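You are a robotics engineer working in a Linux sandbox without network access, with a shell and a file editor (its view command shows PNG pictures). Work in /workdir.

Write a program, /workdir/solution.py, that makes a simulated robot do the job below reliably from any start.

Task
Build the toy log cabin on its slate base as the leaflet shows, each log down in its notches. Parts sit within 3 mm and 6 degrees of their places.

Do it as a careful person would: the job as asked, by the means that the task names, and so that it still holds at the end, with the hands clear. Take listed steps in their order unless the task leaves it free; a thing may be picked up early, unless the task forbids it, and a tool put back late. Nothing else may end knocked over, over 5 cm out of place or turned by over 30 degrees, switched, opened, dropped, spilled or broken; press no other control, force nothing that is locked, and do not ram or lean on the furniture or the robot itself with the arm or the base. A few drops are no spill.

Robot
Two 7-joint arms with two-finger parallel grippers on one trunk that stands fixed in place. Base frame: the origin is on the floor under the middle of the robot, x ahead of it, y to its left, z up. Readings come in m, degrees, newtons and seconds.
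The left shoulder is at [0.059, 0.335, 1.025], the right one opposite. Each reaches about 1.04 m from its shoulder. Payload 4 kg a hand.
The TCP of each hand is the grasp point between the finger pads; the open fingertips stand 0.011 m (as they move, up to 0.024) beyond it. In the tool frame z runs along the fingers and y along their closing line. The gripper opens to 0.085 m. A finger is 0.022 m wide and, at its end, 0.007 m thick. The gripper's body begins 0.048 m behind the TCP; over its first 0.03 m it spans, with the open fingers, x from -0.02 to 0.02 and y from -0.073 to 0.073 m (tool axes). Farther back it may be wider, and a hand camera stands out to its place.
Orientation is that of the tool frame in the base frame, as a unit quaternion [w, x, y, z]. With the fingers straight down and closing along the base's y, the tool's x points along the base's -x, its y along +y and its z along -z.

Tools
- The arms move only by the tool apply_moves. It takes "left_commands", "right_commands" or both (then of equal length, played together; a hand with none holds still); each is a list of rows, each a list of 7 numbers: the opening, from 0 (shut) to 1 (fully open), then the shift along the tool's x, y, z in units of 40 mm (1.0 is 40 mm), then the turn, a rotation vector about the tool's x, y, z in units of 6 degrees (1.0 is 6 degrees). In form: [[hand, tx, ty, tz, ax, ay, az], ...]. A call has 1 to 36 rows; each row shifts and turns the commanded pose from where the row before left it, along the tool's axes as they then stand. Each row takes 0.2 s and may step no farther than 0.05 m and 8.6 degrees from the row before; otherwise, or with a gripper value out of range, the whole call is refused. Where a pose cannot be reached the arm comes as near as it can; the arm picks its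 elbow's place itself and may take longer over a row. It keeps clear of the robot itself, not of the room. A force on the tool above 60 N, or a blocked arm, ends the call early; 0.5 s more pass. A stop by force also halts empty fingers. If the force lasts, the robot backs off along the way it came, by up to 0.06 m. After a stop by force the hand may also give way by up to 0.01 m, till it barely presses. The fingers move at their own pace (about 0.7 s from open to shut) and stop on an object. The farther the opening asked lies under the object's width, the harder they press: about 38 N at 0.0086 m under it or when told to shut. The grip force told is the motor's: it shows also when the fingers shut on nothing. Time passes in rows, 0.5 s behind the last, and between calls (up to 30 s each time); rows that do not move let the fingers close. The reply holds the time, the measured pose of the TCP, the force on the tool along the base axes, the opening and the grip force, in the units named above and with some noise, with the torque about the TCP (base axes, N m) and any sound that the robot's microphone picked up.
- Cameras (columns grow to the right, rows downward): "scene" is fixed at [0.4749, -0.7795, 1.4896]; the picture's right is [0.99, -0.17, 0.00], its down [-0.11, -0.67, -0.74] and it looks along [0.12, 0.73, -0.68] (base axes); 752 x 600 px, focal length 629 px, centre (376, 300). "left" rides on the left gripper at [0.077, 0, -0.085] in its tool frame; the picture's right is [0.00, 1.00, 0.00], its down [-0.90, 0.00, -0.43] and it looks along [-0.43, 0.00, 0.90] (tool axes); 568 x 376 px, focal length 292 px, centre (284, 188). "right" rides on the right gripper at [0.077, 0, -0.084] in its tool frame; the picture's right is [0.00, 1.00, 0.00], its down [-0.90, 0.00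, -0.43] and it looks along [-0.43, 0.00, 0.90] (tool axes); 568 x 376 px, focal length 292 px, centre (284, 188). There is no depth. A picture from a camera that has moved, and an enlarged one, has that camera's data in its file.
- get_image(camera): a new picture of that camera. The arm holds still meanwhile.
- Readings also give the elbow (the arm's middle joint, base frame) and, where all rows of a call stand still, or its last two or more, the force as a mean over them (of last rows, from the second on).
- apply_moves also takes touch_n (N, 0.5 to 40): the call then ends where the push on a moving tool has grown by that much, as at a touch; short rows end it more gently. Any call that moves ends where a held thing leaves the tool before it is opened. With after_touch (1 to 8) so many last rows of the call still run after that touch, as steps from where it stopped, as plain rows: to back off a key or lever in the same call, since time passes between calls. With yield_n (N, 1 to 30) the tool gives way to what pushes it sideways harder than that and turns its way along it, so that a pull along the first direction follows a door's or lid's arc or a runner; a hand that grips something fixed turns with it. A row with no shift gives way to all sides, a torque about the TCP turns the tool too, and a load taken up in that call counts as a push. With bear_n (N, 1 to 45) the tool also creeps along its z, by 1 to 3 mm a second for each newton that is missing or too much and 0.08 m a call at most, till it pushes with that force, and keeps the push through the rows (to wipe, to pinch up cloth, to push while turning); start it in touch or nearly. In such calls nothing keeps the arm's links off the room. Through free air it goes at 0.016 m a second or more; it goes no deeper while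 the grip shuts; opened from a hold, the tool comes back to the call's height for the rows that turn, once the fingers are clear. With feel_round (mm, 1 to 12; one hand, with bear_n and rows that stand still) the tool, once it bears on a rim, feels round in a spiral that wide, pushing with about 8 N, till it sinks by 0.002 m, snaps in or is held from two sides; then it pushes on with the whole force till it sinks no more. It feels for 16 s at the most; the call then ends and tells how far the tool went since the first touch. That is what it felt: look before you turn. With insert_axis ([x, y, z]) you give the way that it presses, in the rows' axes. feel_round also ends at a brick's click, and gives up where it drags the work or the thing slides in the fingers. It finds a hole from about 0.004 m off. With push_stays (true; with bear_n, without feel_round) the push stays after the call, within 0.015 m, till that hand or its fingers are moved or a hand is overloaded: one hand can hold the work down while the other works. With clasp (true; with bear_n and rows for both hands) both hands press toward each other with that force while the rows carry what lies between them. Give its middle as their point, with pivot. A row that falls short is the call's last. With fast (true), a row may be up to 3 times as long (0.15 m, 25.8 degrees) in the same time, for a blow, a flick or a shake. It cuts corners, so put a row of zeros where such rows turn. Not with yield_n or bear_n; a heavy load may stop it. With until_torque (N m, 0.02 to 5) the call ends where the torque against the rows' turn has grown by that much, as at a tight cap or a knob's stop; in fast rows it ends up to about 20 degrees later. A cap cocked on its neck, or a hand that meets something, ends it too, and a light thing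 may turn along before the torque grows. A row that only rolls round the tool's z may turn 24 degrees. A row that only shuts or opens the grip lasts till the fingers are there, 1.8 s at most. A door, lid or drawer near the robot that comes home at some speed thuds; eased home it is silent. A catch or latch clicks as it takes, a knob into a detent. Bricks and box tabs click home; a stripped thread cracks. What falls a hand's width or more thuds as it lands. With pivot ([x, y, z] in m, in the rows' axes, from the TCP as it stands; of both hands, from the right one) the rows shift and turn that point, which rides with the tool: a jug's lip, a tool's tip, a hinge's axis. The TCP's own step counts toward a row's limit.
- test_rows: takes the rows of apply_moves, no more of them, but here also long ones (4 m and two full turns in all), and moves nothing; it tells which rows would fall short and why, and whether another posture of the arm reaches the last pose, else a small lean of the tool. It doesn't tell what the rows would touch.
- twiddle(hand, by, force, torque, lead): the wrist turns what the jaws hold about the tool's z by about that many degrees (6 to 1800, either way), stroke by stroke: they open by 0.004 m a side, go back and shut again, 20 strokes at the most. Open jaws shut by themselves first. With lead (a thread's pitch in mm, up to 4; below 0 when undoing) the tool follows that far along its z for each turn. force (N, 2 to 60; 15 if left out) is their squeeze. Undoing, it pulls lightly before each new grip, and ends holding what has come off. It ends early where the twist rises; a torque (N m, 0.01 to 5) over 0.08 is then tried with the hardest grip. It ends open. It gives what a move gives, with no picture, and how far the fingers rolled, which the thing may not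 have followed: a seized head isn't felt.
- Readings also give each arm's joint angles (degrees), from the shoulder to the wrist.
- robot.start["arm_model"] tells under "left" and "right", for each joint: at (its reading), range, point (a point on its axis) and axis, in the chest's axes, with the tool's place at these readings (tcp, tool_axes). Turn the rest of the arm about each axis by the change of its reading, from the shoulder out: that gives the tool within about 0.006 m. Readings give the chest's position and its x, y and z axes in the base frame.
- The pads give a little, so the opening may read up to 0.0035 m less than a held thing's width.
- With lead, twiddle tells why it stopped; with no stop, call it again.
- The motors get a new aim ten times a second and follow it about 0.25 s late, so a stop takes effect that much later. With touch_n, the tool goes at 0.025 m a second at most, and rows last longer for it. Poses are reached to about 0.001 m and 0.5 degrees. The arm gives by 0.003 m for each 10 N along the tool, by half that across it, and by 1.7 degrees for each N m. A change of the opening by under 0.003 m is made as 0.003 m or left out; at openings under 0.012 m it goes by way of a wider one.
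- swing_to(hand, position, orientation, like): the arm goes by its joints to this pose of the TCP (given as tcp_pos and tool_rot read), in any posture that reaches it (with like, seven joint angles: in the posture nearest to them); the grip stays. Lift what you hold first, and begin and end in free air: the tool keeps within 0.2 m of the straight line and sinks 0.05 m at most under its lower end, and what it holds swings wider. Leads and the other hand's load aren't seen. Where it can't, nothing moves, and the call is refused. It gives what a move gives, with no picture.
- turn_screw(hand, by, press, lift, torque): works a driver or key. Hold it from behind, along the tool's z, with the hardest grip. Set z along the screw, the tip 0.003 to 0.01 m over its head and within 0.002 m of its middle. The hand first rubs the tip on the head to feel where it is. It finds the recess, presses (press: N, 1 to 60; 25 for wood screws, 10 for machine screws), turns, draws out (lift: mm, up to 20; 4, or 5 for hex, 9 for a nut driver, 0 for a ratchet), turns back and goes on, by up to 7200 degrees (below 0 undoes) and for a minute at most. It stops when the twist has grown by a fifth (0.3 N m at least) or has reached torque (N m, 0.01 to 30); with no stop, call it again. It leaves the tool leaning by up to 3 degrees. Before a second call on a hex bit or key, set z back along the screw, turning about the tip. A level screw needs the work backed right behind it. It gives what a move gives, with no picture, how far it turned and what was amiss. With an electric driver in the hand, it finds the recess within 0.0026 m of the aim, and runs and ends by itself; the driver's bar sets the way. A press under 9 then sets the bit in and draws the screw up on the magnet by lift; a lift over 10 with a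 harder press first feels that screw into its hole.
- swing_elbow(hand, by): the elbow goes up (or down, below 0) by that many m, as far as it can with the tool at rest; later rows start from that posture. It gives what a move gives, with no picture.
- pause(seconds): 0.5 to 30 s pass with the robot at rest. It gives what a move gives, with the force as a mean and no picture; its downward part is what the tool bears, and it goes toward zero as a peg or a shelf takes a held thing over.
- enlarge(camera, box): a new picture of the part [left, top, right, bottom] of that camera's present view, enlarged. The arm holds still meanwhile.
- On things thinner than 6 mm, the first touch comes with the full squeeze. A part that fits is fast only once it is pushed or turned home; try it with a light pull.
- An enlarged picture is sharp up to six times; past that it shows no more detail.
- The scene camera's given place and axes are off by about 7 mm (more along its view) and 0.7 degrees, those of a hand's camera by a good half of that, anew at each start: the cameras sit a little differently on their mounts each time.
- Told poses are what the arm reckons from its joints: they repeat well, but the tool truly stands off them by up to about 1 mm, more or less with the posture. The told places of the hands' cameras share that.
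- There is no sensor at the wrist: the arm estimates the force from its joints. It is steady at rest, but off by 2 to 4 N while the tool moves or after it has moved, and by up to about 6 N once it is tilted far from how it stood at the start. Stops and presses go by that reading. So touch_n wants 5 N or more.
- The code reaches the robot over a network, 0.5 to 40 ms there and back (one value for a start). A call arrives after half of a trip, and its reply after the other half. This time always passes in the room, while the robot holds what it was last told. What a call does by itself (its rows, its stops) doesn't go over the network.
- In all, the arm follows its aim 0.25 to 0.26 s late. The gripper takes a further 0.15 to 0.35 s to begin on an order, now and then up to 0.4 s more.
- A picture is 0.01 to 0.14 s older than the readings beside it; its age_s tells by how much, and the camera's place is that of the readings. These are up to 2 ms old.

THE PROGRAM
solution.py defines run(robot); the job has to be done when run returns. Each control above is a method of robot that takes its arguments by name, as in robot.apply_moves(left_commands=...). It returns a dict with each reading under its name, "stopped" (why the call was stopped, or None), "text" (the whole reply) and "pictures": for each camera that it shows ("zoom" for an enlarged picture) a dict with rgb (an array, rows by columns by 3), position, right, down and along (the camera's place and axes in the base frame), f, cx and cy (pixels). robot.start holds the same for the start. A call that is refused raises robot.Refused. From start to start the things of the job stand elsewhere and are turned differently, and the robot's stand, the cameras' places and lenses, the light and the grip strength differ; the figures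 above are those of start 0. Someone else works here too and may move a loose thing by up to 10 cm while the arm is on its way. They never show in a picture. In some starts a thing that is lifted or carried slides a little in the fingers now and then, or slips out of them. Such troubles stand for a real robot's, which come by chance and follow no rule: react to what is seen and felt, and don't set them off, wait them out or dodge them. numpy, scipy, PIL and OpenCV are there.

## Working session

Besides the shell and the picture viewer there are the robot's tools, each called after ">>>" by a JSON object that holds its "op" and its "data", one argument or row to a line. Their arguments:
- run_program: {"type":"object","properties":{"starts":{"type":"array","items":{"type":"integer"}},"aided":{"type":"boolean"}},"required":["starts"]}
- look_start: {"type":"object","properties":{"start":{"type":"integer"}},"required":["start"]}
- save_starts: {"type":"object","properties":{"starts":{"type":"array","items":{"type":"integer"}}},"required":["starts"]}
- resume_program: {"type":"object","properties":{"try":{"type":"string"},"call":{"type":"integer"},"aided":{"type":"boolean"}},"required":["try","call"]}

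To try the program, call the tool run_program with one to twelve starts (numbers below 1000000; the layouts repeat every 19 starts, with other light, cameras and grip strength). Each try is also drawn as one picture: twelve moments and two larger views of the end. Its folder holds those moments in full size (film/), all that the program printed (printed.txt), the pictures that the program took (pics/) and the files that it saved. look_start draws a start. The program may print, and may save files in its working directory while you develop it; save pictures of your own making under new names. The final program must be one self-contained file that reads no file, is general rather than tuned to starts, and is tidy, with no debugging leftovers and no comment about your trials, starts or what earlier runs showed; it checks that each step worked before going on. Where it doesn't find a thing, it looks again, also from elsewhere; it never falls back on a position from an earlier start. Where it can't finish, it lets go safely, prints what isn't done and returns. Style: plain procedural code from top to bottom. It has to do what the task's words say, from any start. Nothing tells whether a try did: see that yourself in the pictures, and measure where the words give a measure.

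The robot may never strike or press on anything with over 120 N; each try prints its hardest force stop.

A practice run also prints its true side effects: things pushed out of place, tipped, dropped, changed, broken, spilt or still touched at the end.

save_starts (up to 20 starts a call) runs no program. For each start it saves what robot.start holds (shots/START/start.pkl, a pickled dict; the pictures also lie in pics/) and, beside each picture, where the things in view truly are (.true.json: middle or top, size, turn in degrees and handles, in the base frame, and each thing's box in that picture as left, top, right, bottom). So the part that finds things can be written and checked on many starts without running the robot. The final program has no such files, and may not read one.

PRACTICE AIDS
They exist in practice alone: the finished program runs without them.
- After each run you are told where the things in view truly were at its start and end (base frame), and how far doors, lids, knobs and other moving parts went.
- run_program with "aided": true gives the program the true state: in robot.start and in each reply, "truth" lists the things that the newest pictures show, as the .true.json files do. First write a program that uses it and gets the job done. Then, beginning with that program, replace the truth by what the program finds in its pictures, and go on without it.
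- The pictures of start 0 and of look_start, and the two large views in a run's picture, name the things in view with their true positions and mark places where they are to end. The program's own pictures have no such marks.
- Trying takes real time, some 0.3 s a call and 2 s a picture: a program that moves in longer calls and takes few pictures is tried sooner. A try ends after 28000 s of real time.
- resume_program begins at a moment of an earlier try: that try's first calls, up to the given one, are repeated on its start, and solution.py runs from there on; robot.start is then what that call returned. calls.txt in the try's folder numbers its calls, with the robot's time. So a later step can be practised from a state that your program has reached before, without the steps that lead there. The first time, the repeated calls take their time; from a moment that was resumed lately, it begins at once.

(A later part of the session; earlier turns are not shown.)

```bash
cd /workdir && cat src/d_find.py src/e_survey.py
```

```text
# ---------------------------------------------------------------- finding things on the table

PLAIN, WOOD, RED, GREY, HIDDEN = range(5)
COLOUR_OF = {'log': WOOD, 'gable': WOOD, 'roof': RED, 'stone': GREY, 'slate': GREY}
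CELL = 2 * MM
GRID_X, GRID_Y = np.arange(0.44, 1.0, CELL), np.arange(-0.66, 0.66, CELL)
MOUNT_LEEWAY = spread(3, 3, 7, 0.4, 0.4, 0.4)
LEVELS = np.array([2, 12, 22, 40, 90, 130]) * MM


def sort_colours(view, known=()):
    """Sorts the pixels by how their hue differs from the commonest, which is the table's. Known things are left out."""
    r, g, b = np.log(cv2.GaussianBlur(view['rgb'], (0, 0), 1.0) + 8).transpose(2, 0, 1)
    red, yellow = r - g, g - b
    colours = np.full(red.shape, PLAIN, np.uint8)
    rows = view['size'][1] * 2 // 3
    counts, reds, yellows = np.histogram2d(red[:rows].ravel(), yellow[:rows].ravel(), 100, [[-1, 1], [-1, 1]])
    counts = cv2.GaussianBlur(counts, (0, 0), 1.5) * (reds[:-1, None] < yellows[None, :-1] - 0.12)
    i, j = np.unravel_index(counts.argmax(), counts.shape)
    red, yellow = red - reds[i] - 0.01, yellow - yellows[j] - 0.01
    colours[(yellow < -0.04) & (red - yellow > 0.11)] = GREY
    colours[(red > 0.17) & (yellow > 0.0)] = WOOD
    colours[(red > 0.5) & (yellow < 0.11 * red)] = RED
    to_camera = inv(whole(view['chain']))
    for body in [*known, *view['riders']]:
        for piece in body['shape']['solids']:
            cover = np.zeros(colours.shape, np.uint8)
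            corners = pixels(view, moved(to_camera @ where_is(body), piece['points']))
            cv2.fillConvexPoly(cover, cv2.convexHull(np.clip(corners, -3000, 3000).round().astype(np.int32)), 1)
            if piece['paint'] in COLOUR_OF:
                cover &= colours == COLOUR_OF[piece['paint']]
            else:
                cover = cv2.dilate(cover, np.ones((15, 15), np.uint8))
            colours[cover > 0] = HIDDEN
    view['colours'] = colours


def colours_at(views, z, stride=1):
    """The colour that each view shows at each cell of a level grid at this height."""
    x, y = np.meshgrid(GRID_X[::stride], GRID_Y[::stride])
    points = np.dstack([x, y, np.full(x.shape, z)])
    seen = []
    for view in views:
        at = pixels(view, moved(inv(whole(view['chain'])), points)).astype(np.float32)
        seen.append(cv2.remap(view['colours'], at, None, cv2.INTER_NEAREST, borderValue=HIDDEN))
    return np.array(seen)


def table_height(views):
    """The views agree best on where wood is at the height of the logs' middles."""
    heights, agreement = np.arange(0.6, 0.9, 4 * MM), []
    for z in heights:
        seen = colours_at(views, z, 3)
        wood, looks = (seen == WOOD).sum(0), (seen != HIDDEN).sum(0)
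        agreement.append((wood * (wood - 1)).sum() / max(1, (wood * (looks - 1)).sum()))
    return heights[np.argmax(agreement)] - LOG_HEIGHT / 2 * MM


def evidence(views, floor):
    """For each level and colour, a map from 1 (all views show it there) to -1 (it is not there)."""
    maps = {}
    for level in LEVELS:
        seen = colours_at(views, floor + level)
        looks = (seen != HIDDEN).sum(0)
        for colour in (WOOD, RED, GREY):
            maps[level, colour] = np.maximum((3 * (seen == colour).sum(0) - 2 * looks) / np.maximum(looks, 1), -1).astype(np.float32)
    return maps


def resting(kind, T=np.eye(4)):
    """The pose in which a part turned like this rests on a level floor, its middle over the origin."""
    points = moved(T, SHAPES[kind]['points'])
    low, high = points.min(0), points.max(0)
    return shifted(T, -np.r_[(low + high)[:2] / 2, low[2]])


def likely_poses(maps, floor, kind, rest, count):
    """Slides the part's level sections over the maps at every heading and returns the best poses."""
    radius = np.linalg.norm(moved(rest, SHAPES[kind]['points'])[:, :2], axis=1).max()
    half = int(radius / CELL) + 6
    x, y = np.meshgrid(*[np.arange(-half, half + 1) * CELL] * 2)
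    stencils, total = {}, 0
    for level, colour in maps:
        solids = [piece for piece in SHAPES[kind]['solids'] if COLOUR_OF.get(piece['paint']) == colour]
        points = moved(inv(rest), np.c_[x.ravel(), y.ravel(), np.full(x.size, level)])
        inside = (distances(points, solids) < 0.1 * MM).reshape(x.shape).astype(np.float32) if solids else 0 * x
        if inside.any():
            ring = cv2.dilate(inside, np.ones((9, 9))) - cv2.dilate(inside, np.ones((3, 3)))
            stencils[level, colour] = inside - 0.5 * ring * inside.sum() / ring.sum()
            total += 1.5 * inside.sum()
    turn = 360 if kind in ('base', 'chimney') or slant(rest) > 1 else 180
    yaws = np.linspace(0, turn, int(np.radians(turn) * radius / (8 * MM)) + 1, endpoint=False)
    best, best_yaw = np.full((len(GRID_Y), len(GRID_X)), -9.0), np.zeros((len(GRID_Y), len(GRID_X)))
    for yaw in yaws:
        warp = cv2.getRotationMatrix2D((half, half), -yaw, 1)
        score = sum(cv2.filter2D(maps[key], -1, cv2.warpAffine(stencil, warp, x.shape)) for key, stencil in stencils.items())
        best_yaw[score > best], best = yaw, np.maximum(best, score)
    rows, columns = np.nonzero((best == cv2.dilate(best, np.ones((11, 11)))) & (best > 0.3 * total))
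    order = np.argsort(-best[rows, columns])[:count]
    return [pose(GRID_X[j], GRID_Y[i], floor, best_yaw[i, j]) @ rest for i, j in zip(rows[order], columns[order])]


def showing(views, body, most=3):
    """The views that show the body nearest to their middles."""
    def off_centre(view):
        seen = moved(inv(whole(view['chain'])) @ where_is(body), body['shape']['points'].mean(0))
        return np.abs((pixels(view, seen) - view['centre'] * [1, 0.7]) / view['centre'] / [1, 0.7]).max()

    return [view for view in sorted(views, key=off_centre)[:most] if off_centre(view) < 1.2]


def slide_to_fit(views, others, body, reaches, leeway=spread(8, 8, 1.5, 0, 0, 8)):
    """Fits a body that rests on something level. Returns how well the pictures confirm it."""
    T = where_is(body)
    stand = link(pose(*T[:3, 3], heading(T)))
    body['chain'] = [stand, link(inv(stand['T']) @ T)]
    fit(views, others + [body], [body], [(stand, stand['T'].copy(), leeway)], reaches)
    body['chain'] = [link(where_is(body))]
    return support(views, others + [body], body)[0]


def overlaps(body, others):
    points = body['shape']['edges'][:, :3]
    core = points + (points.mean(0) - points) * 0.3
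    return gap(moved(where_is(body), core), others, 1 * MM) <= 0


def detect(views, maps, floor, known, kind, count, least, rests=None):
    """Up to so many more things of this kind whose edges the pictures confirm at least by that share."""
    found, tries = [], 0
    for rest in rests or [resting(kind)]:
        for T in likely_poses(maps, floor, kind, rest, 60):
            body = make_body(kind, T)
            nearest = showing(views, body)
            if not nearest or overlaps(body, known + found):
                continue
            middle = shifted(np.eye(4), (T @ inv(rest))[:3, 3])
            turns = (0, 180) if kind == 'base' else (0, 90, 180, 270) if kind == 'chimney' else (0,)
            guesses = [make_body(kind, middle @ pose(yaw=turn) @ inv(middle) @ T) for turn in turns]
            shares = [slide_to_fit(nearest, known + found, guess, (7, 4, 2)) for guess in guesses]
            body, tries = guesses[np.argmax(shares)], tries + 1
            note('detect', kind, np.round(shares, 2), quiet=True)
            if max(shares) > least and not overlaps(body, known + found):
                found.append(body)
            if len(found) == count or tries > count + 5:
                return found
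    return found


def calibrate_on_fingers(hand, views):
    """Finds how the camera sits on the hand from where the fingers show, starting from several guesses."""
    fingers, free, results = [view['riders'][0] for view in views], [(hand['mount'], hand['told'], MOUNT_LEEWAY)], []
    for shift in itertools.product((-3, 3), (-3, 3), (-9, 0, 9)):
        hand['mount']['T'] = hand['told'] @ pose(*np.array(shift) * MM)
        fit(views, [], fingers, free, (14, 7, 3))
        results.append((sum(support([view], [], view['riders'][0])[0] for view in views), hand['mount']['T']))
    hand['mount']['T'] = max(results, key=lambda result: result[0])[1]


# ---------------------------------------------------------------- surveying the table

KIT = {'long log': 4, 'short log': 4, 'stub log': 4, 'roof': 2, 'gable': 2, 'chimney': 1}
VIEW_LEEWAY = spread(0.7, 0.7, 0.7, 0.06, 0.06, 0.06)


def park(job, hand):
    """Takes the hand back off the table, to its own side."""
    if job['working'] is hand:
        travel(job, hand, tool_pose([0.42, hand['side'] * 0.42, 1.03, 15, 0, 0]))
        job['working'] = None


def take_turn(job, hand):
    """Only one hand is over the table at a time."""
    if job['working'] and job['working'] is not hand:
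        park(job, job['working'])
    job['working'] = hand


def look_from(job, hand, goals):
    take_turn(job, hand)
    views = []
    for goal in goals:
        travel(job, hand, goal)
        views.append(take_view(job, hand))
    return views


def overview(job, hand, shift=0.0):
    """Pictures straight down on the hand's half of the table."""
    if not hand['load']:
        hand['opening'] = FULL_OPENING
    spots = [[x + shift, hand['side'] * (y + shift), 1.1] for x, y in ((0.58, 0.12), (0.77, 0.12), (0.77, 0.38), (0.58, 0.38))]
    return look_from(job, hand, [viewpoint(hand, spot, 0.0) for spot in spots])


def adjust(job, views, reaches, mounts=()):
    """Fits all known things and the views to each other, and the cameras' mounts if they are given."""
    base = job['cabin'][0]
    free = [(view['chain'][0], view['told'], VIEW_LEEWAY) for view in views] + list(mounts)
    free.append((base['chain'][0], where_is(base), spread(4, 4, 4, 0, 0, 1.5)))
    for body in job['loose']:
        free.append((body['chain'][0], where_is(body), spread(2, 2, 0.7, 0, 0, 1.5)))
    fingers = [view['riders'][0] for view in views] if mounts else []
    fit(views, standing(job), standing(job) + fingers, free, reaches)
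    job['floor'] = where_is(base)[2, 3] - SLATE * MM


def missing(job):
    have = [body['kind'] for body in standing(job) + [hand['load'] for hand in job['hands'] if hand['load']]]
    return {kind: count - have.count(kind) for kind, count in KIT.items() if count > have.count(kind)}


def find_base(job, views):
    for view in views:
        sort_colours(view)
    floor = table_height(views)
    job['cabin'] = detect(views, evidence(views, floor), floor, [], 'base', 1, 0.55)
    return bool(job['cabin'])


def find_parts(job, views, mounts=()):
    """Finds the loose parts anew: first the plain cases, then those that the others partly hide."""
    job['loose'] = []
    adjust(job, views, (8, 4), mounts)
    for least in (0.8, 0.65):
        for view in views:
            sort_colours(view, standing(job))
        maps = evidence(views, job['floor'])
        for kind, count in missing(job).items():
            job['loose'] += detect(views, maps, job['floor'], standing(job), kind, count, least)
        adjust(job, views, (3,), mounts)
        if not missing(job):
            break
    note('survey', missing(job), round(job['floor'], 4))


def first_survey(job):
    """Finds the base and the parts, and with them how the cameras sit on the hands."""
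    views = []
    for shift in (0.0, 0.04, -0.04):
        for hand in job['hands']:
            views += overview(job, hand, shift)
            calibrate_on_fingers(hand, views[-3:-1])
        if find_base(job, views):
            break
    else:
        return False
    middle = where_is(job['cabin'][0])[:3, 3]
    for hand in job['hands'][::-1]:
        side = hand['side']
        views += look_from(job, hand, [viewpoint(hand, middle, 0.27, (25, -side * 15), side * 60),
                                       viewpoint(hand, middle, 0.27, (20, -side * 20), -side * 90)])
    find_parts(job, views, [(hand['mount'], hand['told'], MOUNT_LEEWAY) for hand in job['hands']])
    job['free out to'] = max(moved(where_is(job['cabin'][0]), SHAPES['base']['points'])[:, 0])
    note('mounts', *[fmt(offset(hand['told'], hand['mount']['T'])) for hand in job['hands']])
    return True


def survey(job):
    """Looks the whole table over again, and once more from other places if something is missing."""
    views = []
    for shift in (0.0, 0.04):
        for hand in sorted(job['hands'], key=lambda hand: hand is not job['working']):
            views += overview(job, hand, shift)
        find_parts(job, views)
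        if not missing(job):
            break
```

```bash
cd /workdir && cat src/f_plan.py src/g_build.py dev/z_dev.py
```

```text
# ---------------------------------------------------------------- the leaflet's steps, and how to hold each part

def make_slot(kind, name, x, y, z, yaw=0.0):
    return {'kind': kind, 'name': f'{name} {kind}', 'T': pose(x * MM, y * MM, z * MM, yaw), 'part': None}


def leaflet():
    """The places of all parts in the base's frame, in the leaflet's order."""
    slots, walls = [], (('left', -WALL_X), ('right', WALL_X))
    for course, z in (('lower', LOG_HEIGHT / 2), ('upper', LOG_HEIGHT * 1.5)):
        slots.append(make_slot('long log', f'{course} back', 0, WALL_Y, z))
        slots += [make_slot('stub log', f'{course} {side}', x, -WALL_Y, z) for side, x in walls]
        slots += [make_slot('short log', f'{course} {side}', x, 0, z + LOG_HEIGHT / 2, 90) for side, x in walls]
    eaves = LOG_HEIGHT * 2.5
    slots += [make_slot('long log', name, 0, y, eaves) for name, y in (('top back', WALL_Y), ('top front', -WALL_Y))]
    slots += [make_slot('gable', side, x, 0, eaves, 90) for side, x in walls]
    slots.append(make_slot('chimney', 'stone', 102.6, 0, 0))
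    for side, yaw in (('back', 90), ('front', -90)):
        slots.append(make_slot('roof', side, 0, 0, eaves + RIDGE, yaw))
        slots[-1]['T'] = slots[-1]['T'] @ pose(pitch=SLOPE) @ pose(x=40.5 * MM)
    return slots


CROSSINGS = {'long log': [(-WALL_X, 0), (WALL_X, 0)], 'short log': [(-WALL_Y, 0), (WALL_Y, 0)], 'stub log': [(0, 0)],
             'gable': [(-WALL_Y, 0), (WALL_Y, 0)], 'roof': [(30, -WALL_X), (30, WALL_X)], 'chimney': [(0, 0)]}


def bed(job, slot):
    """The place in the base's frame as the parts under it truly lie, for they have some play."""
    points = moved(slot['T'], np.array([(x, y, 0) for x, y in CROSSINGS[slot['kind']]]) * MM)
    shifts = np.zeros(points.shape)
    for part, (k, point) in itertools.product(job['cabin'][1:], enumerate(points)):
        local = moved(inv(part['place']), point)
        if (np.abs(local) < part['shape']['points'].max(0))[:2].all():
            shifts[k, :2] = (moved(part['chain'][1]['T'], local) - point)[:2]
    span, middle = points[-1] - points[0], points.mean(0)
    yaw = np.degrees(np.cross(span, shifts[-1] - shifts[0])[2] / max(span @ span, 1e-9))
    return pose(*(middle + shifts.mean(0)), yaw) @ pose(*-middle) @ slot['T']


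def likenesses(kind):
    """The turns that leave a part looking the same."""
    yaws, rolls = (0,) if kind == 'chimney' else (0, 180), (0, 180) if 'log' in kind else (0,)
    return [pose(yaw=yaw, roll=roll) for yaw in yaws for roll in rolls]


def grips(kind):
    """Ways to hold a part: the tool's pose in the part's frame, the width between the pads and a cost.

    The tool may lean along the pads' faces, and on a round log also across them."""
    def grip(point, yaw, size, lean, deep, roll=0, cost=0.0):
        T = pose(*np.array(point) * MM, yaw) @ pose(roll=roll) @ pose(pitch=-lean) @ DOWN
        return {'T': T @ pose(z=deep * MM - fingertip(size * MM)), 'width': size * MM,
                'cost': cost + ((lean - 15) / 20) ** 2 + (roll / 18) ** 2}

    leans = range(-20, 41, 10)
    if kind == 'stub log':
        return [grip((0, 0, 0), yaw, 64, lean, deep, cost=(6 - deep) / 4) for yaw in (90, 270) for lean in leans for deep in (6, 3)]
    if 'log' in kind:
        return [grip((0, 0, 0), yaw, 27, lean, deep, roll, (7 - deep) / 4) for yaw in (0, 180) for lean in leans
                for deep in (7, 5, 3) for roll in (0, -8, 8, -14, 14, -20, 20, -26, 26)]
    if kind == 'gable':
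        return [grip((0, 0, 30), yaw, 26.4, lean, 4) for yaw in (0, 180) for lean in leans]
    if kind == 'chimney':
        return [grip((9.5, 0, 122), yaw, 25.5 if yaw % 180 else 30, lean, 6) for yaw in (0, 90, 180, 270) for lean in leans]
    found = []
    for yaw, lean, x in itertools.product((0, 180), range(-10, 56, 5), (-14, 0, 14)):
        corners = moved(pose(pitch=-lean) @ DOWN, finger_shape(0.012)['solids'][0]['points'] - [0, 0, fingertip(0.012)])
        found.append(grip((x, 0, 6.5 - corners[:, 2].min() / MM), yaw, 12, lean, 0, cost=abs(x) / 14))
    return found


def lead_in(kind):
    """A part's poses on the way to its place: where it waits to be measured, two in free air and the rest by touch.

    The chimney fits its kerb closely, so it goes in corner first, is drawn against the kerb and is then set upright."""
    def at(x, y, z):
        return pose(x * MM, y * MM, z * MM)

    if kind == 'chimney':
        corner = at(22.3, -25, 0)
        tilt = corner @ pose(pitch=3, roll=6) @ inv(corner)
        return [at(18, 0, 24), at(-1.3, 2.5, 16) @ tilt, at(-1.3, 2.5, 10) @ tilt, at(-1.3, 2.5, 2.8) @ tilt,
                at(-0.4, -2.4, 2.8) @ tilt, at(-0.4, -2.4, 2.8), at(-0.4, -1.5, -2)]
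    x = -1.2 if kind == 'roof' else 0
    return [at(0, 0, 28), at(x, 0, 15), at(x, 0, 10), at(x, 0, -2)]


BACK_OFF = pose(z=-55 * MM)


def room(job, T, size, play, others):
    """How much room the hand has on its way to this pose and while it shuts."""
    wide, shut = hand_points(size + 2 * play), hand_points(size)
    cloud = np.vstack([moved(T, shut)] + [moved(T @ pose(z=-back * MM), wide) for back in (0, 12, 30, 55)])
    return min(gap(cloud, others, 6 * MM), 2 * (cloud[:, 2].min() - job['floor']))


def choose(job, slot, parts):
    """The best part, hand and grip for this place, or None."""
    kind, cabin = slot['kind'], where_is(job['cabin'][0])
    options, ways = [], grips(kind)
    for part, hand, way in itertools.product(parts, job['hands'], ways):
        for start in [where_is(part) @ turn for turn in likenesses(kind) if turn[0, 0] > 0]:
            pick = start @ way['T']
            cost = way['cost'] + strain(hand, pick)
            for turn in [turn for turn in likenesses(kind) if turn[2, 2] > 0 and cost < np.inf]:
                seat = cabin @ slot['T'] @ turn
                place = seat @ way['T']
                total = cost + strain(hand, place) + 3 * np.linalg.norm(place[:3, 3] - pick[:3, 3])
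                if total < np.inf:
                    total += 0.3 * (strain(hand, shifted(pick, [0, 0, 0.05])) + strain(hand, shifted(place, [0, 0, 0.04])))
                    total += abs(bearing(hand, place)[5] - bearing(hand, pick)[5]) / 120
                    options.append((total, part, hand, way, start, turn, pick, place))
    best = {'cost': np.inf}
    for cost, part, hand, way, start, turn, pick, place in sorted(options, key=lambda option: option[0]):
        if cost >= best['cost']:
            break
        others = [body for body in standing(job) if body is not part]
        there = room(job, place, way['width'], 3 * MM, others)
        for play in (6 * MM, 4 * MM, 2.5 * MM) if there > 1 * MM else ():
            here = room(job, pick, way['width'], play, others)
            total = cost + sum(max(0, 1 - space / (5 * MM)) ** 2 * 4 for space in (here, there, play))
            if here > 1 * MM and total < best['cost']:
                best = {'cost': total, 'part': part, 'hand': hand, 'grip': way['T'], 'width': way['width'], 'play': play,
                        'start': inv(where_is(part)) @ start, 'turn': turn}
                best['note'] = (np.round([here * 1e3, there * 1e3, play * 1e3], 1), bearing(hand, pick).round(2), bearing(hand, place).round(2))  # note
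    return best if 'part' in best else None


# ---------------------------------------------------------------- picking up and setting down

TOOL_LEEWAY = spread(2, 2, 2, 0.2, 0.2, 0.2)


def without(bodies, body):
    return [other for other in bodies if other is not body]


def register(job, view, reaches=(9, 5, 2)):
    """Finds where the hand truly is among the known things."""
    fit([view], standing(job), standing(job), [(view['chain'][0], view['told'], TOOL_LEEWAY)], reaches)


def holding(job, hand):
    return abs(width(job, hand) - hand['size']) < 4.5 * MM


def back_off(job, hand):
    """Draws the hand straight back, slowly till the fingers are clear."""
    start = hand['aim']
    reach_for(job, hand, between(hand, start, start @ pose(z=-16 * MM), 4 * MM) + [start @ BACK_OFF], 13 * MM)


def pick(job, plan):
    """Looks at the part from close by, takes it and tells whether it is in the hand."""
    hand, part = plan['hand'], plan['part']
    take_turn(job, hand)
    hand['opening'], hand['size'] = plan['width'] + 2 * plan['play'], plan['width']
    expected = where_is(part)
    if not travel(job, hand, expected @ plan['start'] @ plan['grip'] @ BACK_OFF):
        return False
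    view = take_view(job, hand)
    register(job, view)
    share = slide_to_fit([view], without(standing(job), part), part, (8, 4, 2), spread(4, 4, 0.7, 0, 0, 4))
    note('pre', '%.2f' % share, 'tool', fmt(offset(view['told'], view['chain'][0]['T'])), 'part', fmt(offset(expected, where_is(part))), view=view, job=job)
    if share < 0.6:
        return False
    goal = as_told(view, where_is(part) @ plan['start'] @ plan['grip'])
    reach_for(job, hand, [goal @ pose(z=-40 * MM)], within=1.2 * MM)
    left = feel_for(job, hand, goal, 7)
    if left > 2 * MM:
        note('blocked', left)
        back_off(job, hand)
        return False
    hand['grip'] = link(inv(reading(job, hand)) @ goal @ inv(plan['grip']))
    hand['grip']['T'][1, 3] = inv(plan['grip'])[1, 3]
    set_fingers(job, hand, 0.0)
    note('grip', width(job, hand), job['reply'][hand['name'] + '_contact_force'], fmt(offset(goal, reading(job, hand))))
    if not holding(job, hand):
        set_fingers(job, hand, plan['width'] + 2 * plan['play'])
        back_off(job, hand)
        return False
    hand['load'], job['loose'] = part, without(job['loose'], part)
    return True


def measure_load(job, hand):
    """Measures the held part and the cabin in one picture. Returns the view if both are made out."""
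    view = take_view(job, hand)
    fingers, load = view['riders']
    register(job, view)
    before, slide, results = hand['grip']['T'], link(np.eye(4)), []
    pads = pose(z=fingertip(hand['size']) - 8 * MM)
    grip = link(inv(pads) @ before)
    load['chain'] = [view['chain'][0], link(pads), slide, grip]
    roll = 2 if hand['load']['kind'] in ('long log', 'short log') else 0
    slips = sorted(itertools.product((0, -7, 7), (0, 7), (0, -9, 9, -18, 18)), key=np.linalg.norm)
    for x, z, pitch in slips:
        slide['T'], grip['T'] = pose(x=x * MM, z=z * MM, pitch=pitch), inv(pads) @ before
        free = [(slide, slide['T'], spread(3, 0.7, 3, 0.5, 3, 0.7)), (grip, grip['T'], spread(0, 0, 0, roll, 0, 0))]
        fit([view], standing(job), [load], free, (9, 5, 2))
        results.append((support([view], standing(job), load)[0], pads @ slide['T'] @ grip['T']))
        if results[-1][0] > 0.75:
            break
    share, hand['grip']['T'] = max(results, key=lambda result: result[0])
    load['chain'] = [view['chain'][0], hand['grip']]
    cabin_share = support([view], standing(job), *job['cabin'])[0]
    note('load', len(results), '%.2f %.2f' % (share, cabin_share), 'tool', fmt(offset(view['told'], view['chain'][0]['T'])), 'grip', fmt(offset(before, hand['grip']['T'])), view=view, job=job)
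    return view if share > 0.5 and cabin_share > 0.5 else None


def let_go(job, hand):
    """Eases off, opens a little and draws back. The part is then a loose one, where the hand left it."""
    part = hand['load']
    part['chain'] = [link(reading(job, hand) @ hand['grip']['T'])]
    follow(job, hand, [shifted(hand['aim'], (reading(job, hand) - hand['aim'])[:3, 3] * [0.7, 0.7, 1] + [0, 0, 0.8 * MM])])
    note('eased', fmt(offset(where_is(part), reading(job, hand) @ hand['grip']['T'])), job['reply'][hand['name'] + '_contact_force'])
    set_fingers(job, hand, hand['size'] + 7 * MM)
    hand['load'] = None
    job['loose'].append(part)
    back_off(job, hand)


def lay_aside(job, hand):
    """Sets the held part down on the nearest free spot of the table."""
    part, grip = hand['load'], hand['grip']['T']
    now = hand['aim'] @ grip
    upright = max(likenesses(part['kind']), key=lambda turn: (now @ turn)[2, 2] + turn[0, 0] / 10)
    cloud = np.vstack([moved(grip, part['shape']['edges'][::3, :3]), hand_points(hand['size'] + 20 * MM)])
    spots = [pose(x, hand['side'] * y, job['floor'], heading(now @ upright) + yaw) @ resting(part['kind']) @ upright @ inv(grip)
             for x in np.arange(0.6, 0.8, 0.03) for y in np.arange(0.0, 0.5, 0.03) for yaw in (0, -45, 45, -90, 90)]
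    for spot in sorted(spots, key=lambda spot: strain(hand, spot) + 10 * np.linalg.norm((spot - hand['aim'])[:3, 3])):
        if gap(moved(spot, cloud), standing(job), 25 * MM) >= 25 * MM:
            if travel(job, hand, shifted(spot, [0, 0, 25 * MM])):
                feel_for(job, hand, shifted(spot, [0, 0, -10 * MM]), 5)
            break
    let_go(job, hand)


def lies_off(job, hand, goal, turn):
    """Where the held part is now, seen from where it is to be."""
    return (inv(goal) @ reading(job, hand) @ hand['grip']['T'] @ turn)[:3, 3]


def slide_to(job, hand, goal, turn, x=0.0, y=0.0, down=0.0):
    """Shifts the held part sideways to this spot in the goal's frame, and presses it further. Tells how high it stands."""
    at = lies_off(job, hand, goal, turn)
    follow(job, hand, [shifted(hand['aim'], goal[:3, :3] @ [x - at[0], y - at[1], -down])], 0.7 * MM, still=1)
    return lies_off(job, hand, goal, turn)[2]


def work_in(job, hand, goal, turn):
    """Lowers the part by touch. If it lands on a rim, it is slid to and fro under a light push till it drops in."""
    kind = hand['load']['kind']
    path = [goal @ step @ turn @ inv(hand['grip']['T']) for step in lead_in(kind)]
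    reach_for(job, hand, path[1:3], 10 * MM, 0.6 * MM)
    note('ready', np.round(lies_off(job, hand, goal, turn) * 1e3, 1), job['reply'][hand['name'] + '_joint angles'])
    trim = (hand['aim'] - path[2])[:3, 3]
    for step in path[3:]:
        feel_for(job, hand, shifted(step, trim), 5 if step is path[3] or step is path[-1] else 10)
        note('touch', np.round(lies_off(job, hand, goal, turn) * 1e3, 1), job['reply'][hand['name'] + '_contact_force'])
    x, y, high = lies_off(job, hand, goal, turn)
    if 1.2 * MM < high < 9 * MM and (kind != 'chimney' or high < 3.5 * MM):
        high = slide_to(job, hand, goal, turn, x, y, 3 * MM)
    sweep = [0.0, -1.0, -2.0, -0.8, 0.4, 1.3, 2.2]
    spots = {'roof': [(x, 0) for x in (-1.2, -2.4, -3.6)], 'chimney': []}.get(kind, [(0, y) for y in sweep] + [(x, 0) for x in sweep])
    rim = high
    for x, y in np.array(spots) * MM:
        if not max(3.5 * MM, rim - 1 * MM) < high < 9 * MM or not holding(job, hand):
            break
        high = slide_to(job, hand, goal, turn, x, y)
        note('slide', np.round(lies_off(job, hand, goal, turn) * 1e3, 1), job['reply'][hand['name'] + '_contact_force'])
    for _ in range(4):
        if high < 1.2 * MM or high > max(3.5 * MM, rim - 1 * MM) or not holding(job, hand):
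            break
        high = slide_to(job, hand, goal, turn, *lies_off(job, hand, goal, turn)[:2], 3 * MM)
        note('press', np.round(lies_off(job, hand, goal, turn) * 1e3, 1), job['reply'][hand['name'] + '_contact_force'])
    return holding(job, hand) and high < 1.8 * MM


def set_down(job, hand, slot, turn):
    """Lowers the held part into its place. Tells whether it went all the way down."""
    waiting = lead_in(slot['kind'])[0]
    base = where_is(job['cabin'][0])
    seat = base @ bed(job, slot)
    if not travel(job, hand, seat @ waiting @ turn @ inv(hand['grip']['T'])):
        return False
    for yaw in (0, 0.5, -0.5):
        view = measure_load(job, hand) if holding(job, hand) else None
        if view is None:
            return False
        if work_in(job, hand, as_told(view, seat @ pose(yaw=yaw)), turn):
            middle = as_told(view, seat if slot['kind'] == 'roof' else base @ slot['T'])
            if np.linalg.norm(lies_off(job, hand, middle, turn)[:2]) > 0.6 * MM:
                slide_to(job, hand, middle, turn)
                note('centre', np.round(lies_off(job, hand, middle, turn) * 1e3, 1), job['reply'][hand['name'] + '_contact_force'])
            return True
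        hover = as_told(view, seat @ waiting @ turn @ inv(hand['grip']['T']))
        reach_for(job, hand, [shifted(hand['aim'], seat[:3, 2] * 16 * MM), hover], 10 * MM)
    return False


def misplacement(job, part, slot):
    """How far the part is from this place: a distance and an angle."""
    errors = [offset(where_is(job['cabin'][0]) @ slot['T'], where_is(part) @ turn) for turn in likenesses(part['kind'])]
    error = min(errors, key=lambda error: np.linalg.norm(error[3:]))
    note('seat', slot['name'], fmt(error))
    return np.linalg.norm(error[:3]), np.degrees(np.linalg.norm(error[3:]))


def confirm(job, hand, part, slot):
    """Looks at the part that was just set down, and counts it as built in if it lies in its place."""
    view = take_view(job, hand)
    base = job['cabin'][0]
    seat = link(slot['T'] @ min(likenesses(part['kind']), key=lambda turn: np.linalg.norm(offset(where_is(base) @ slot['T'] @ turn, where_is(part))[3:])))
    part['chain'], part['place'] = [base['chain'][0], seat], seat['T']
    fit([view], standing(job), without(standing(job), part), [(view['chain'][0], view['told'], TOOL_LEEWAY)], (9, 5))
    tool, results = view['chain'][0]['T'], []
    for x, y in sorted(itertools.product((0, -4 * MM, 4 * MM), repeat=2), key=np.linalg.norm):
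        view['chain'][0]['T'], seat['T'] = tool, part['place'] @ pose(x, y)
        free = [(view['chain'][0], view['told'], TOOL_LEEWAY), (seat, seat['T'], spread(1.5, 1.5, 0.7, 1, 1, 2))]
        fit([view], standing(job), standing(job), free, (9, 5, 2))
        results.append((support([view], standing(job), part)[0], view['chain'][0]['T'], seat['T']))
        if results[-1][0] > 0.8:
            break
    share, view['chain'][0]['T'], seat['T'] = max(results, key=lambda result: result[0])
    distance, angle = misplacement(job, part, slot)
    note('confirm', '%.2f' % share, view=view, job=job)
    if share > 0.55 and distance < 2.4 * MM and angle < 5:
        job['loose'], slot['part'] = without(job['loose'], part), part
        job['cabin'].append(part)
    else:
        part['chain'] = [link(where_is(part))]
    return slot['part'] is not None


def fill(job, slot):
    note('STATE', slot['name'], job=job)
    for attempt in range(4):
        plan = choose(job, slot, [part for part in job['loose'] if part['kind'] == slot['kind']])
        note('PLAN', slot['name'], *([plan['hand']['name'], '%.1f' % plan['cost'], *plan['note']] if plan else []), job=job)
        if plan and pick(job, plan):
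            hand, part = plan['hand'], plan['part']
            if set_down(job, hand, slot, plan['turn']):
                let_go(job, hand)
                if confirm(job, hand, part, slot):
                    return True
            elif holding(job, hand):
                lay_aside(job, hand)
            else:
                note('LOST', width(job, hand), fmt(offset(where_is(job['cabin'][0]), reading(job, hand))))
                hand['load'] = None
        survey(job)
    return False


def build(job):
    for slot in job['slots']:
        if not slot['part'] and not fill(job, slot):
            break


def finish(job):
    park(job, job['working'])
    print('Not done:', [slot['name'] for slot in job['slots'] if not slot['part']])


def run(robot):
    job = {'robot': robot, 'reply': robot.start, 'slots': leaflet(), 'cabin': [], 'loose': [], 'working': None,
           'floor': 0.0, 'free out to': 9.0}
    job['hands'] = [make_hand(job, name) for name in ('left', 'right')]
    for hand in job['hands']:
        take_turn(job, hand)
    if first_survey(job):
        build(job)
    finish(job)


import pickle, time
from PIL import Image
np.set_printoptions(suppress=True, linewidth=200)
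NOTES = {'n': 0, 'file': None, 'job': None, 'truth': None, 'calls': 0}
def fmt(v): return '[' + ' '.join('%.1f' % x for x in np.r_[v[:3] * 1000, np.degrees(v[3:])]) + ']'
def note(tag, *values, view=None, job=None, quiet=False):
    NOTES['job'] = job or NOTES['job']
    if NOTES['file'] is None: NOTES['file'] = open('notes.txt', 'w')
    t = NOTES['job']['reply']['t'] if NOTES['job'] else 0
    extra = ''
    if tag == 'STATE':
        extra = 'call %d' % NOTES['calls']; quiet = True
        pickle.dump({k: v for k, v in job.items() if k not in ('robot', 'reply')}, open('state%04d.pkl' % NOTES['calls'], 'wb'))
    if view is not None:
        NOTES['n'] += 1; extra = '#%d' % NOTES['n']
        bodies = standing(job)
        im = cv2.resize((255 * (view['rgb'] / 255) ** 0.7).astype(np.uint8), None, fx=1.5, fy=1.5, interpolation=cv2.INTER_CUBIC)
        m = scan(outline(view, bodies, bodies + view['riders']), 3)
        for a, o in zip(m['at'], (m['peak'] * (np.abs(m['peak_at']) < 1.2)).max(1, initial=0) > 0.3):
            cv2.circle(im, tuple(int(v) for v in ((a + 0.5) * 1.5 - 0.5) * 16), 14, (0, 255, 0) if o else (255, 0, 255), -1, cv2.LINE_AA, 4)
        Image.fromarray(im).save('v%03d.jpg' % NOTES['n'], quality=88)
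        strip = lambda b: {'kind': b.get('kind'), 'chain': b['chain']}
        pickle.dump(dict(view={k: (np.round(v).astype(np.uint8) if k == 'rgb' else v) for k, v in view.items() if k not in ('tones', 'colours')}, cabin=[strip(b) for b in job['cabin']], loose=[strip(b) for b in job['loose']], truth=NOTES['truth']), open('v%03d.pkl' % NOTES['n'], 'wb'))
    print('%4.0f' % t, ('~' if quiet else '') + tag, *values, extra, file=NOTES['file'], flush=True)
_run = run
class Spy:
    def __init__(self, robot): self._r = robot
    def __getattr__(self, k):
        v = getattr(self._r, k)
        if k in ('start', 'Refused'): return v
        def call(*a, **kw):
            NOTES['calls'] += 1
            r = v(*a, **kw)
            if r.get('truth') and r.get('pictures'): NOTES['truth'] = r['truth']
            if 'sound' in r['text'] or 'hear' in r['text']: note('SOUND', [l for l in r['text'].split('\n') if 'sound' in l or 'hear' in l])
            return r
        return call
def run(robot):
    _run(Spy(robot))
    note('END', 'cpu %.0f' % time.process_time())
```

```bash
cd /workdir && cat dev/t21.py dev/resume.py dev/brief.sh dev/load.py dev/x_stage.py; ls runs; ls runs/014_start4 | head -30; du -sh runs; df -h . | tail -1
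```

```text
exec(open('dev/load.py').read())
import re
names={'gable':'gable','chimney':'chimney','roof':'roof panel'}
rows=[]
for run in sys.argv[1:]:
    L=[l for l in open('runs/%s/notes.txt'%run) if '~' not in l]
    last=None
    for i,l in enumerate(L):
        w=l.split()
        if w[1] in('touch','slide','press','centre'): last=re.search(r'\[(.*?)\]',l).group(1)
        if w[1]=='eased': eased=l[l.index('['):].strip()
        if w[1]=='PLAN': hand=[x for x in w if x in('left','right')][-1:] 
        if w[1]=='confirm':
            name=re.search(r'seat (.*) \[',L[i-1]).group(1); seat=L[i-1][L[i-1].index('['):].strip()
            v,d=load_view('runs/%s/v%03d.pkl'%(run,int(w[-1][1:])))
            slot=[s for s in leaflet() if s['name']==name][0]
            base=where_is(d['cabin'][0]); sl=[t for t in d['truth'] if t['name']=='slate base']
            if sl: base=shifted(base,sl[0]['centre']-moved(base,np.array([0.015,0,-0.002])))
            goal=base@slot['T']; pts=SHAPES[slot['kind']]['points']; mid=moved(goal,(pts.min(0)+pts.max(0))/2)
            c=[t for t in d['truth'] if t['name']==names.get(slot['kind'],slot['kind']) and np.linalg.norm(t['centre']-mid)<0.012]
            tr=(np.array(c[0]['centre'])-mid)@goal[:3,:3]*1e3 if c else np.full(3,np.nan)
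            est=np.array([float(x) for x in seat[1:-1].split()]); h=np.array([float(x) for x in last.split()])
            rows.append((slot['kind'],*h[:2],*est[:2],*tr[:2]))
            if slot['kind']=='roof' or np.hypot(*est[:2])>1.9 or np.hypot(*tr[:2])>1.9: print(run[4:],name,hand,'held',h,'seen',est[:3],'true',tr.round(1),eased)
for k in KIT:
    a=np.array([r[1:] for r in rows if r[0]==k]); a=a[~np.isnan(a).any(1)]
    print(k,len(a),'rms held',np.sqrt((a[:,:2]**2).mean(0)).round(2),'seen',np.sqrt((a[:,2:4]**2).mean(0)).round(2),'true',np.sqrt((a[:,4:]**2).mean(0)).round(2),'mean true',a[:,4:].mean(0).round(2),'seen-true',np.sqrt(((a[:,2:4]-a[:,4:])**2).mean(0)).round(2),'held-true',np.sqrt(((a[:,:2]-a[:,4:])**2).mean(0)).round(2))
# usage: resume.py run call [body.py] -> solution.py that goes on from that state
import sys, base64, zlib, glob
blob=base64.b64encode(zlib.compress(open('runs/%s/state%04d.pkl'%(sys.argv[1],int(sys.argv[2])),'rb').read())).decode()
src=''.join(open(f).read() for f in sorted(glob.glob('src/[a-z]_*.py'))+['dev/z_dev.py'])
src+='\nimport base64,zlib\nJOB=pickle.loads(zlib.decompress(base64.b64decode(%r)))\n'%blob
src+='''
def go(job):
    build(job); finish(job)
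def run(robot):
    job=JOB; job['robot']=Spy(robot); job['reply']=robot.start; NOTES['job']=job; NOTES['calls']=%d
    go(job)
    note('END', 'cpu %%.0f' %% time.process_time())
'''%int(sys.argv[2])
if len(sys.argv)>3: src+=open(sys.argv[3]).read()
compile(src,'s','exec'); open('solution.py','w').write(src)
#!/bin/bash
# brief.sh run: only the unusual notes
python3 - "$@" <<'P'
import sys,re
for run in sys.argv[1:]:
    print('==',run)
    plan='';shown=False;last=None
    for l in open('runs/%s/notes.txt'%run):
        l=l.rstrip(); w=l.split()
        if len(w)<2 or w[1].startswith('~'): continue
        tag=w[1]; odd=False
        if tag=='PLAN':
            name=re.match(r'\s*\d+ PLAN ([a-z ]+)',l).group(1).replace(' left ',' L ',0)
            plan=' '.join(w[:7]); shown=False
            if '[' not in l: odd=True
        if tag in('stopped','LOST','SOUND','blocked','END','AMISS','MOVED','STRAY','FINAL'): odd=True
        if tag=='survey' : odd=int(w[0])>90
        if tag=='pre': odd=float(w[2])<0.75
        if tag=='load':
            g=[float(x) for x in re.search(r'grip \[(.*?)\]',l).group(1).split()]
            odd=int(w[2])>1 or float(w[3])<0.7 or float(w[4])<0.7 or max(map(abs,g[:3]))>6 or max(map(abs,g[3:]))>5
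        if tag=='seat':
            g=[float(x) for x in re.search(r'\[(.*?)\]',l).group(1).split()]
            odd=sum(x*x for x in g[:3])**.5>2
        if tag=='confirm': odd=float(w[2])<0.7
        if odd:
            if not shown and tag!='PLAN' and tag not in('survey','END'): print(plan); shown=True
            print('   ',l[:170])
P
def note(*a,**k): pass
import glob
for f in sorted(glob.glob('src/[a-z]_*.py'))+['dev/util.py']: exec(open(f).read())
np.set_printoptions(suppress=True,linewidth=200)
def load_view(path):
    d=pickle.load(open(path,'rb'));v=d['view'];v['rgb']=v['rgb'].astype(np.float32);r,g,b=v['rgb'].transpose(2,0,1)
    v['tones']=np.dstack([(r+g+b)/3,r-g,(r+g)/2-b]).astype(np.float32)
    for b in d['cabin']+d['loose']: b['shape']=SHAPES[b['kind']]
    return v,d
CUR={}
def probe(job,hand,tag):
    part=CUR['part']; slot=CUR['slot']; base=job['cabin'][0]
    load=hand['load']; hand['load']=None
    view=take_view(job,hand); hand['load']=load
    seat=link(slot['T']@CUR['turn']); b={'kind':part['kind'],'shape':part['shape'],'chain':[base['chain'][0],seat]}
    allb=[x for x in standing(job) if x is not part]
    fit([view],allb+[b],allb,[(view['chain'][0],view['told'],TOOL_LEEWAY)],(9,5))
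    fit([view],allb+[b],allb+[b],[(view['chain'][0],view['told'],TOOL_LEEWAY),(seat,seat['T'],spread(2,2,0.7,1,1,2))],(9,5,2))
    sh=support([view],allb+[b],b)[0]
    e=offset(slot['T'],seat['T']@CUR['turn'])
    h=offset(where_is(base)@slot['T'],view['chain'][0]['T']@hand['grip']['T']@CUR['turn'])
    h0=offset(as_told(CUR['view'],where_is(base)@slot['T']),view['told']@hand['grip']['T']@CUR['turn'])
    view['riders']=view['riders'][:1]+[b]
    note('PROBE',tag,'%.2f'%sh,'seen',fmt(e),'held',fmt(h0),'tool',fmt(offset(view['told'],view['chain'][0]['T'])),job['reply'][hand['name']+'_contact_force'],view=view,job=job)
_ml=measure_load
def measure_load(job,hand):
    CUR['view']=_ml(job,hand); return CUR['view']
_sd=set_down
def set_down(job,hand,slot,turn):
    CUR.update(part=hand['load'],slot=slot,turn=turn)
    return _sd(job,hand,slot,turn)
_wi=work_in
def work_in(job,hand,goal,turn):
    r=_wi(job,hand,goal,turn); probe(job,hand,'down'); return r
def let_go(job, hand):
    part = hand['load']
    probe(job,hand,'centred')
    part['chain'] = [link(reading(job, hand) @ hand['grip']['T'])]
    follow(job, hand, [shifted(hand['aim'], (reading(job, hand) - hand['aim'])[:3, 3] * [0.7, 0.7, 1] + [0, 0, 0.8 * MM])])
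    probe(job,hand,'eased')
    set_fingers(job, hand, hand['size'] + 7 * MM)
    probe(job,hand,'open')
    hand['load'] = None
    job['loose'].append(part)
    back_off(job, hand)
    probe(job,hand,'back')
def go(job):
    for slot in [s for s in job['slots'] if not s['part']][:COUNT]:
        plan = choose(job, slot, [part for part in job['loose'] if part['kind'] == slot['kind']])
        note('PLAN', slot['name'], plan['hand']['name'], *plan['note'], job=job)
        if pick(job, plan) and set_down(job, plan['hand'], slot, plan['turn']):
            let_go(job, plan['hand']); confirm(job, plan['hand'], plan['part'], slot)
            if not slot['part']:
                part=plan['part']; job['loose']=without(job['loose'],part); job['cabin'].append(part); part['chain']=[job['cabin'][0]['chain'][0],link(inv(where_is(job['cabin'][0]))@where_is(part))]
COUNT=12
002_start1
003_start0
004_start0
005_start0
006_start0
007_start0
008_start1
009_start0
009_start2
009_start3
009_start4
009_start5
009_start6
009_start7
009_start8
010_start8
011_start0
012_start0
012_start1
012_start2
012_start3
013_start2
014_start1
014_start10
014_start11
014_start12
014_start13
014_start2
014_start4
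014_start5
014_start6
014_start7
014_start8
014_start9
015_start2
calls.txt
film
film.png
notes.txt
pics
printed.txt
solution.py
state0028.pkl
state0041.pkl
state0056.pkl
state0073.pkl
state0088.pkl
state0125.pkl
state0143.pkl
state0159.pkl
state0176.pkl
state0194.pkl
state0212.pkl
state0230.pkl
state0245.pkl
state0262.pkl
state0278.pkl
state0298.pkl
state0316.pkl
v001.jpg
v001.pkl
v002.jpg
v002.pkl
v003.jpg
v003.pkl
1.9G	runs
/dev/vda        252G  4.0G   78G   5% /
```

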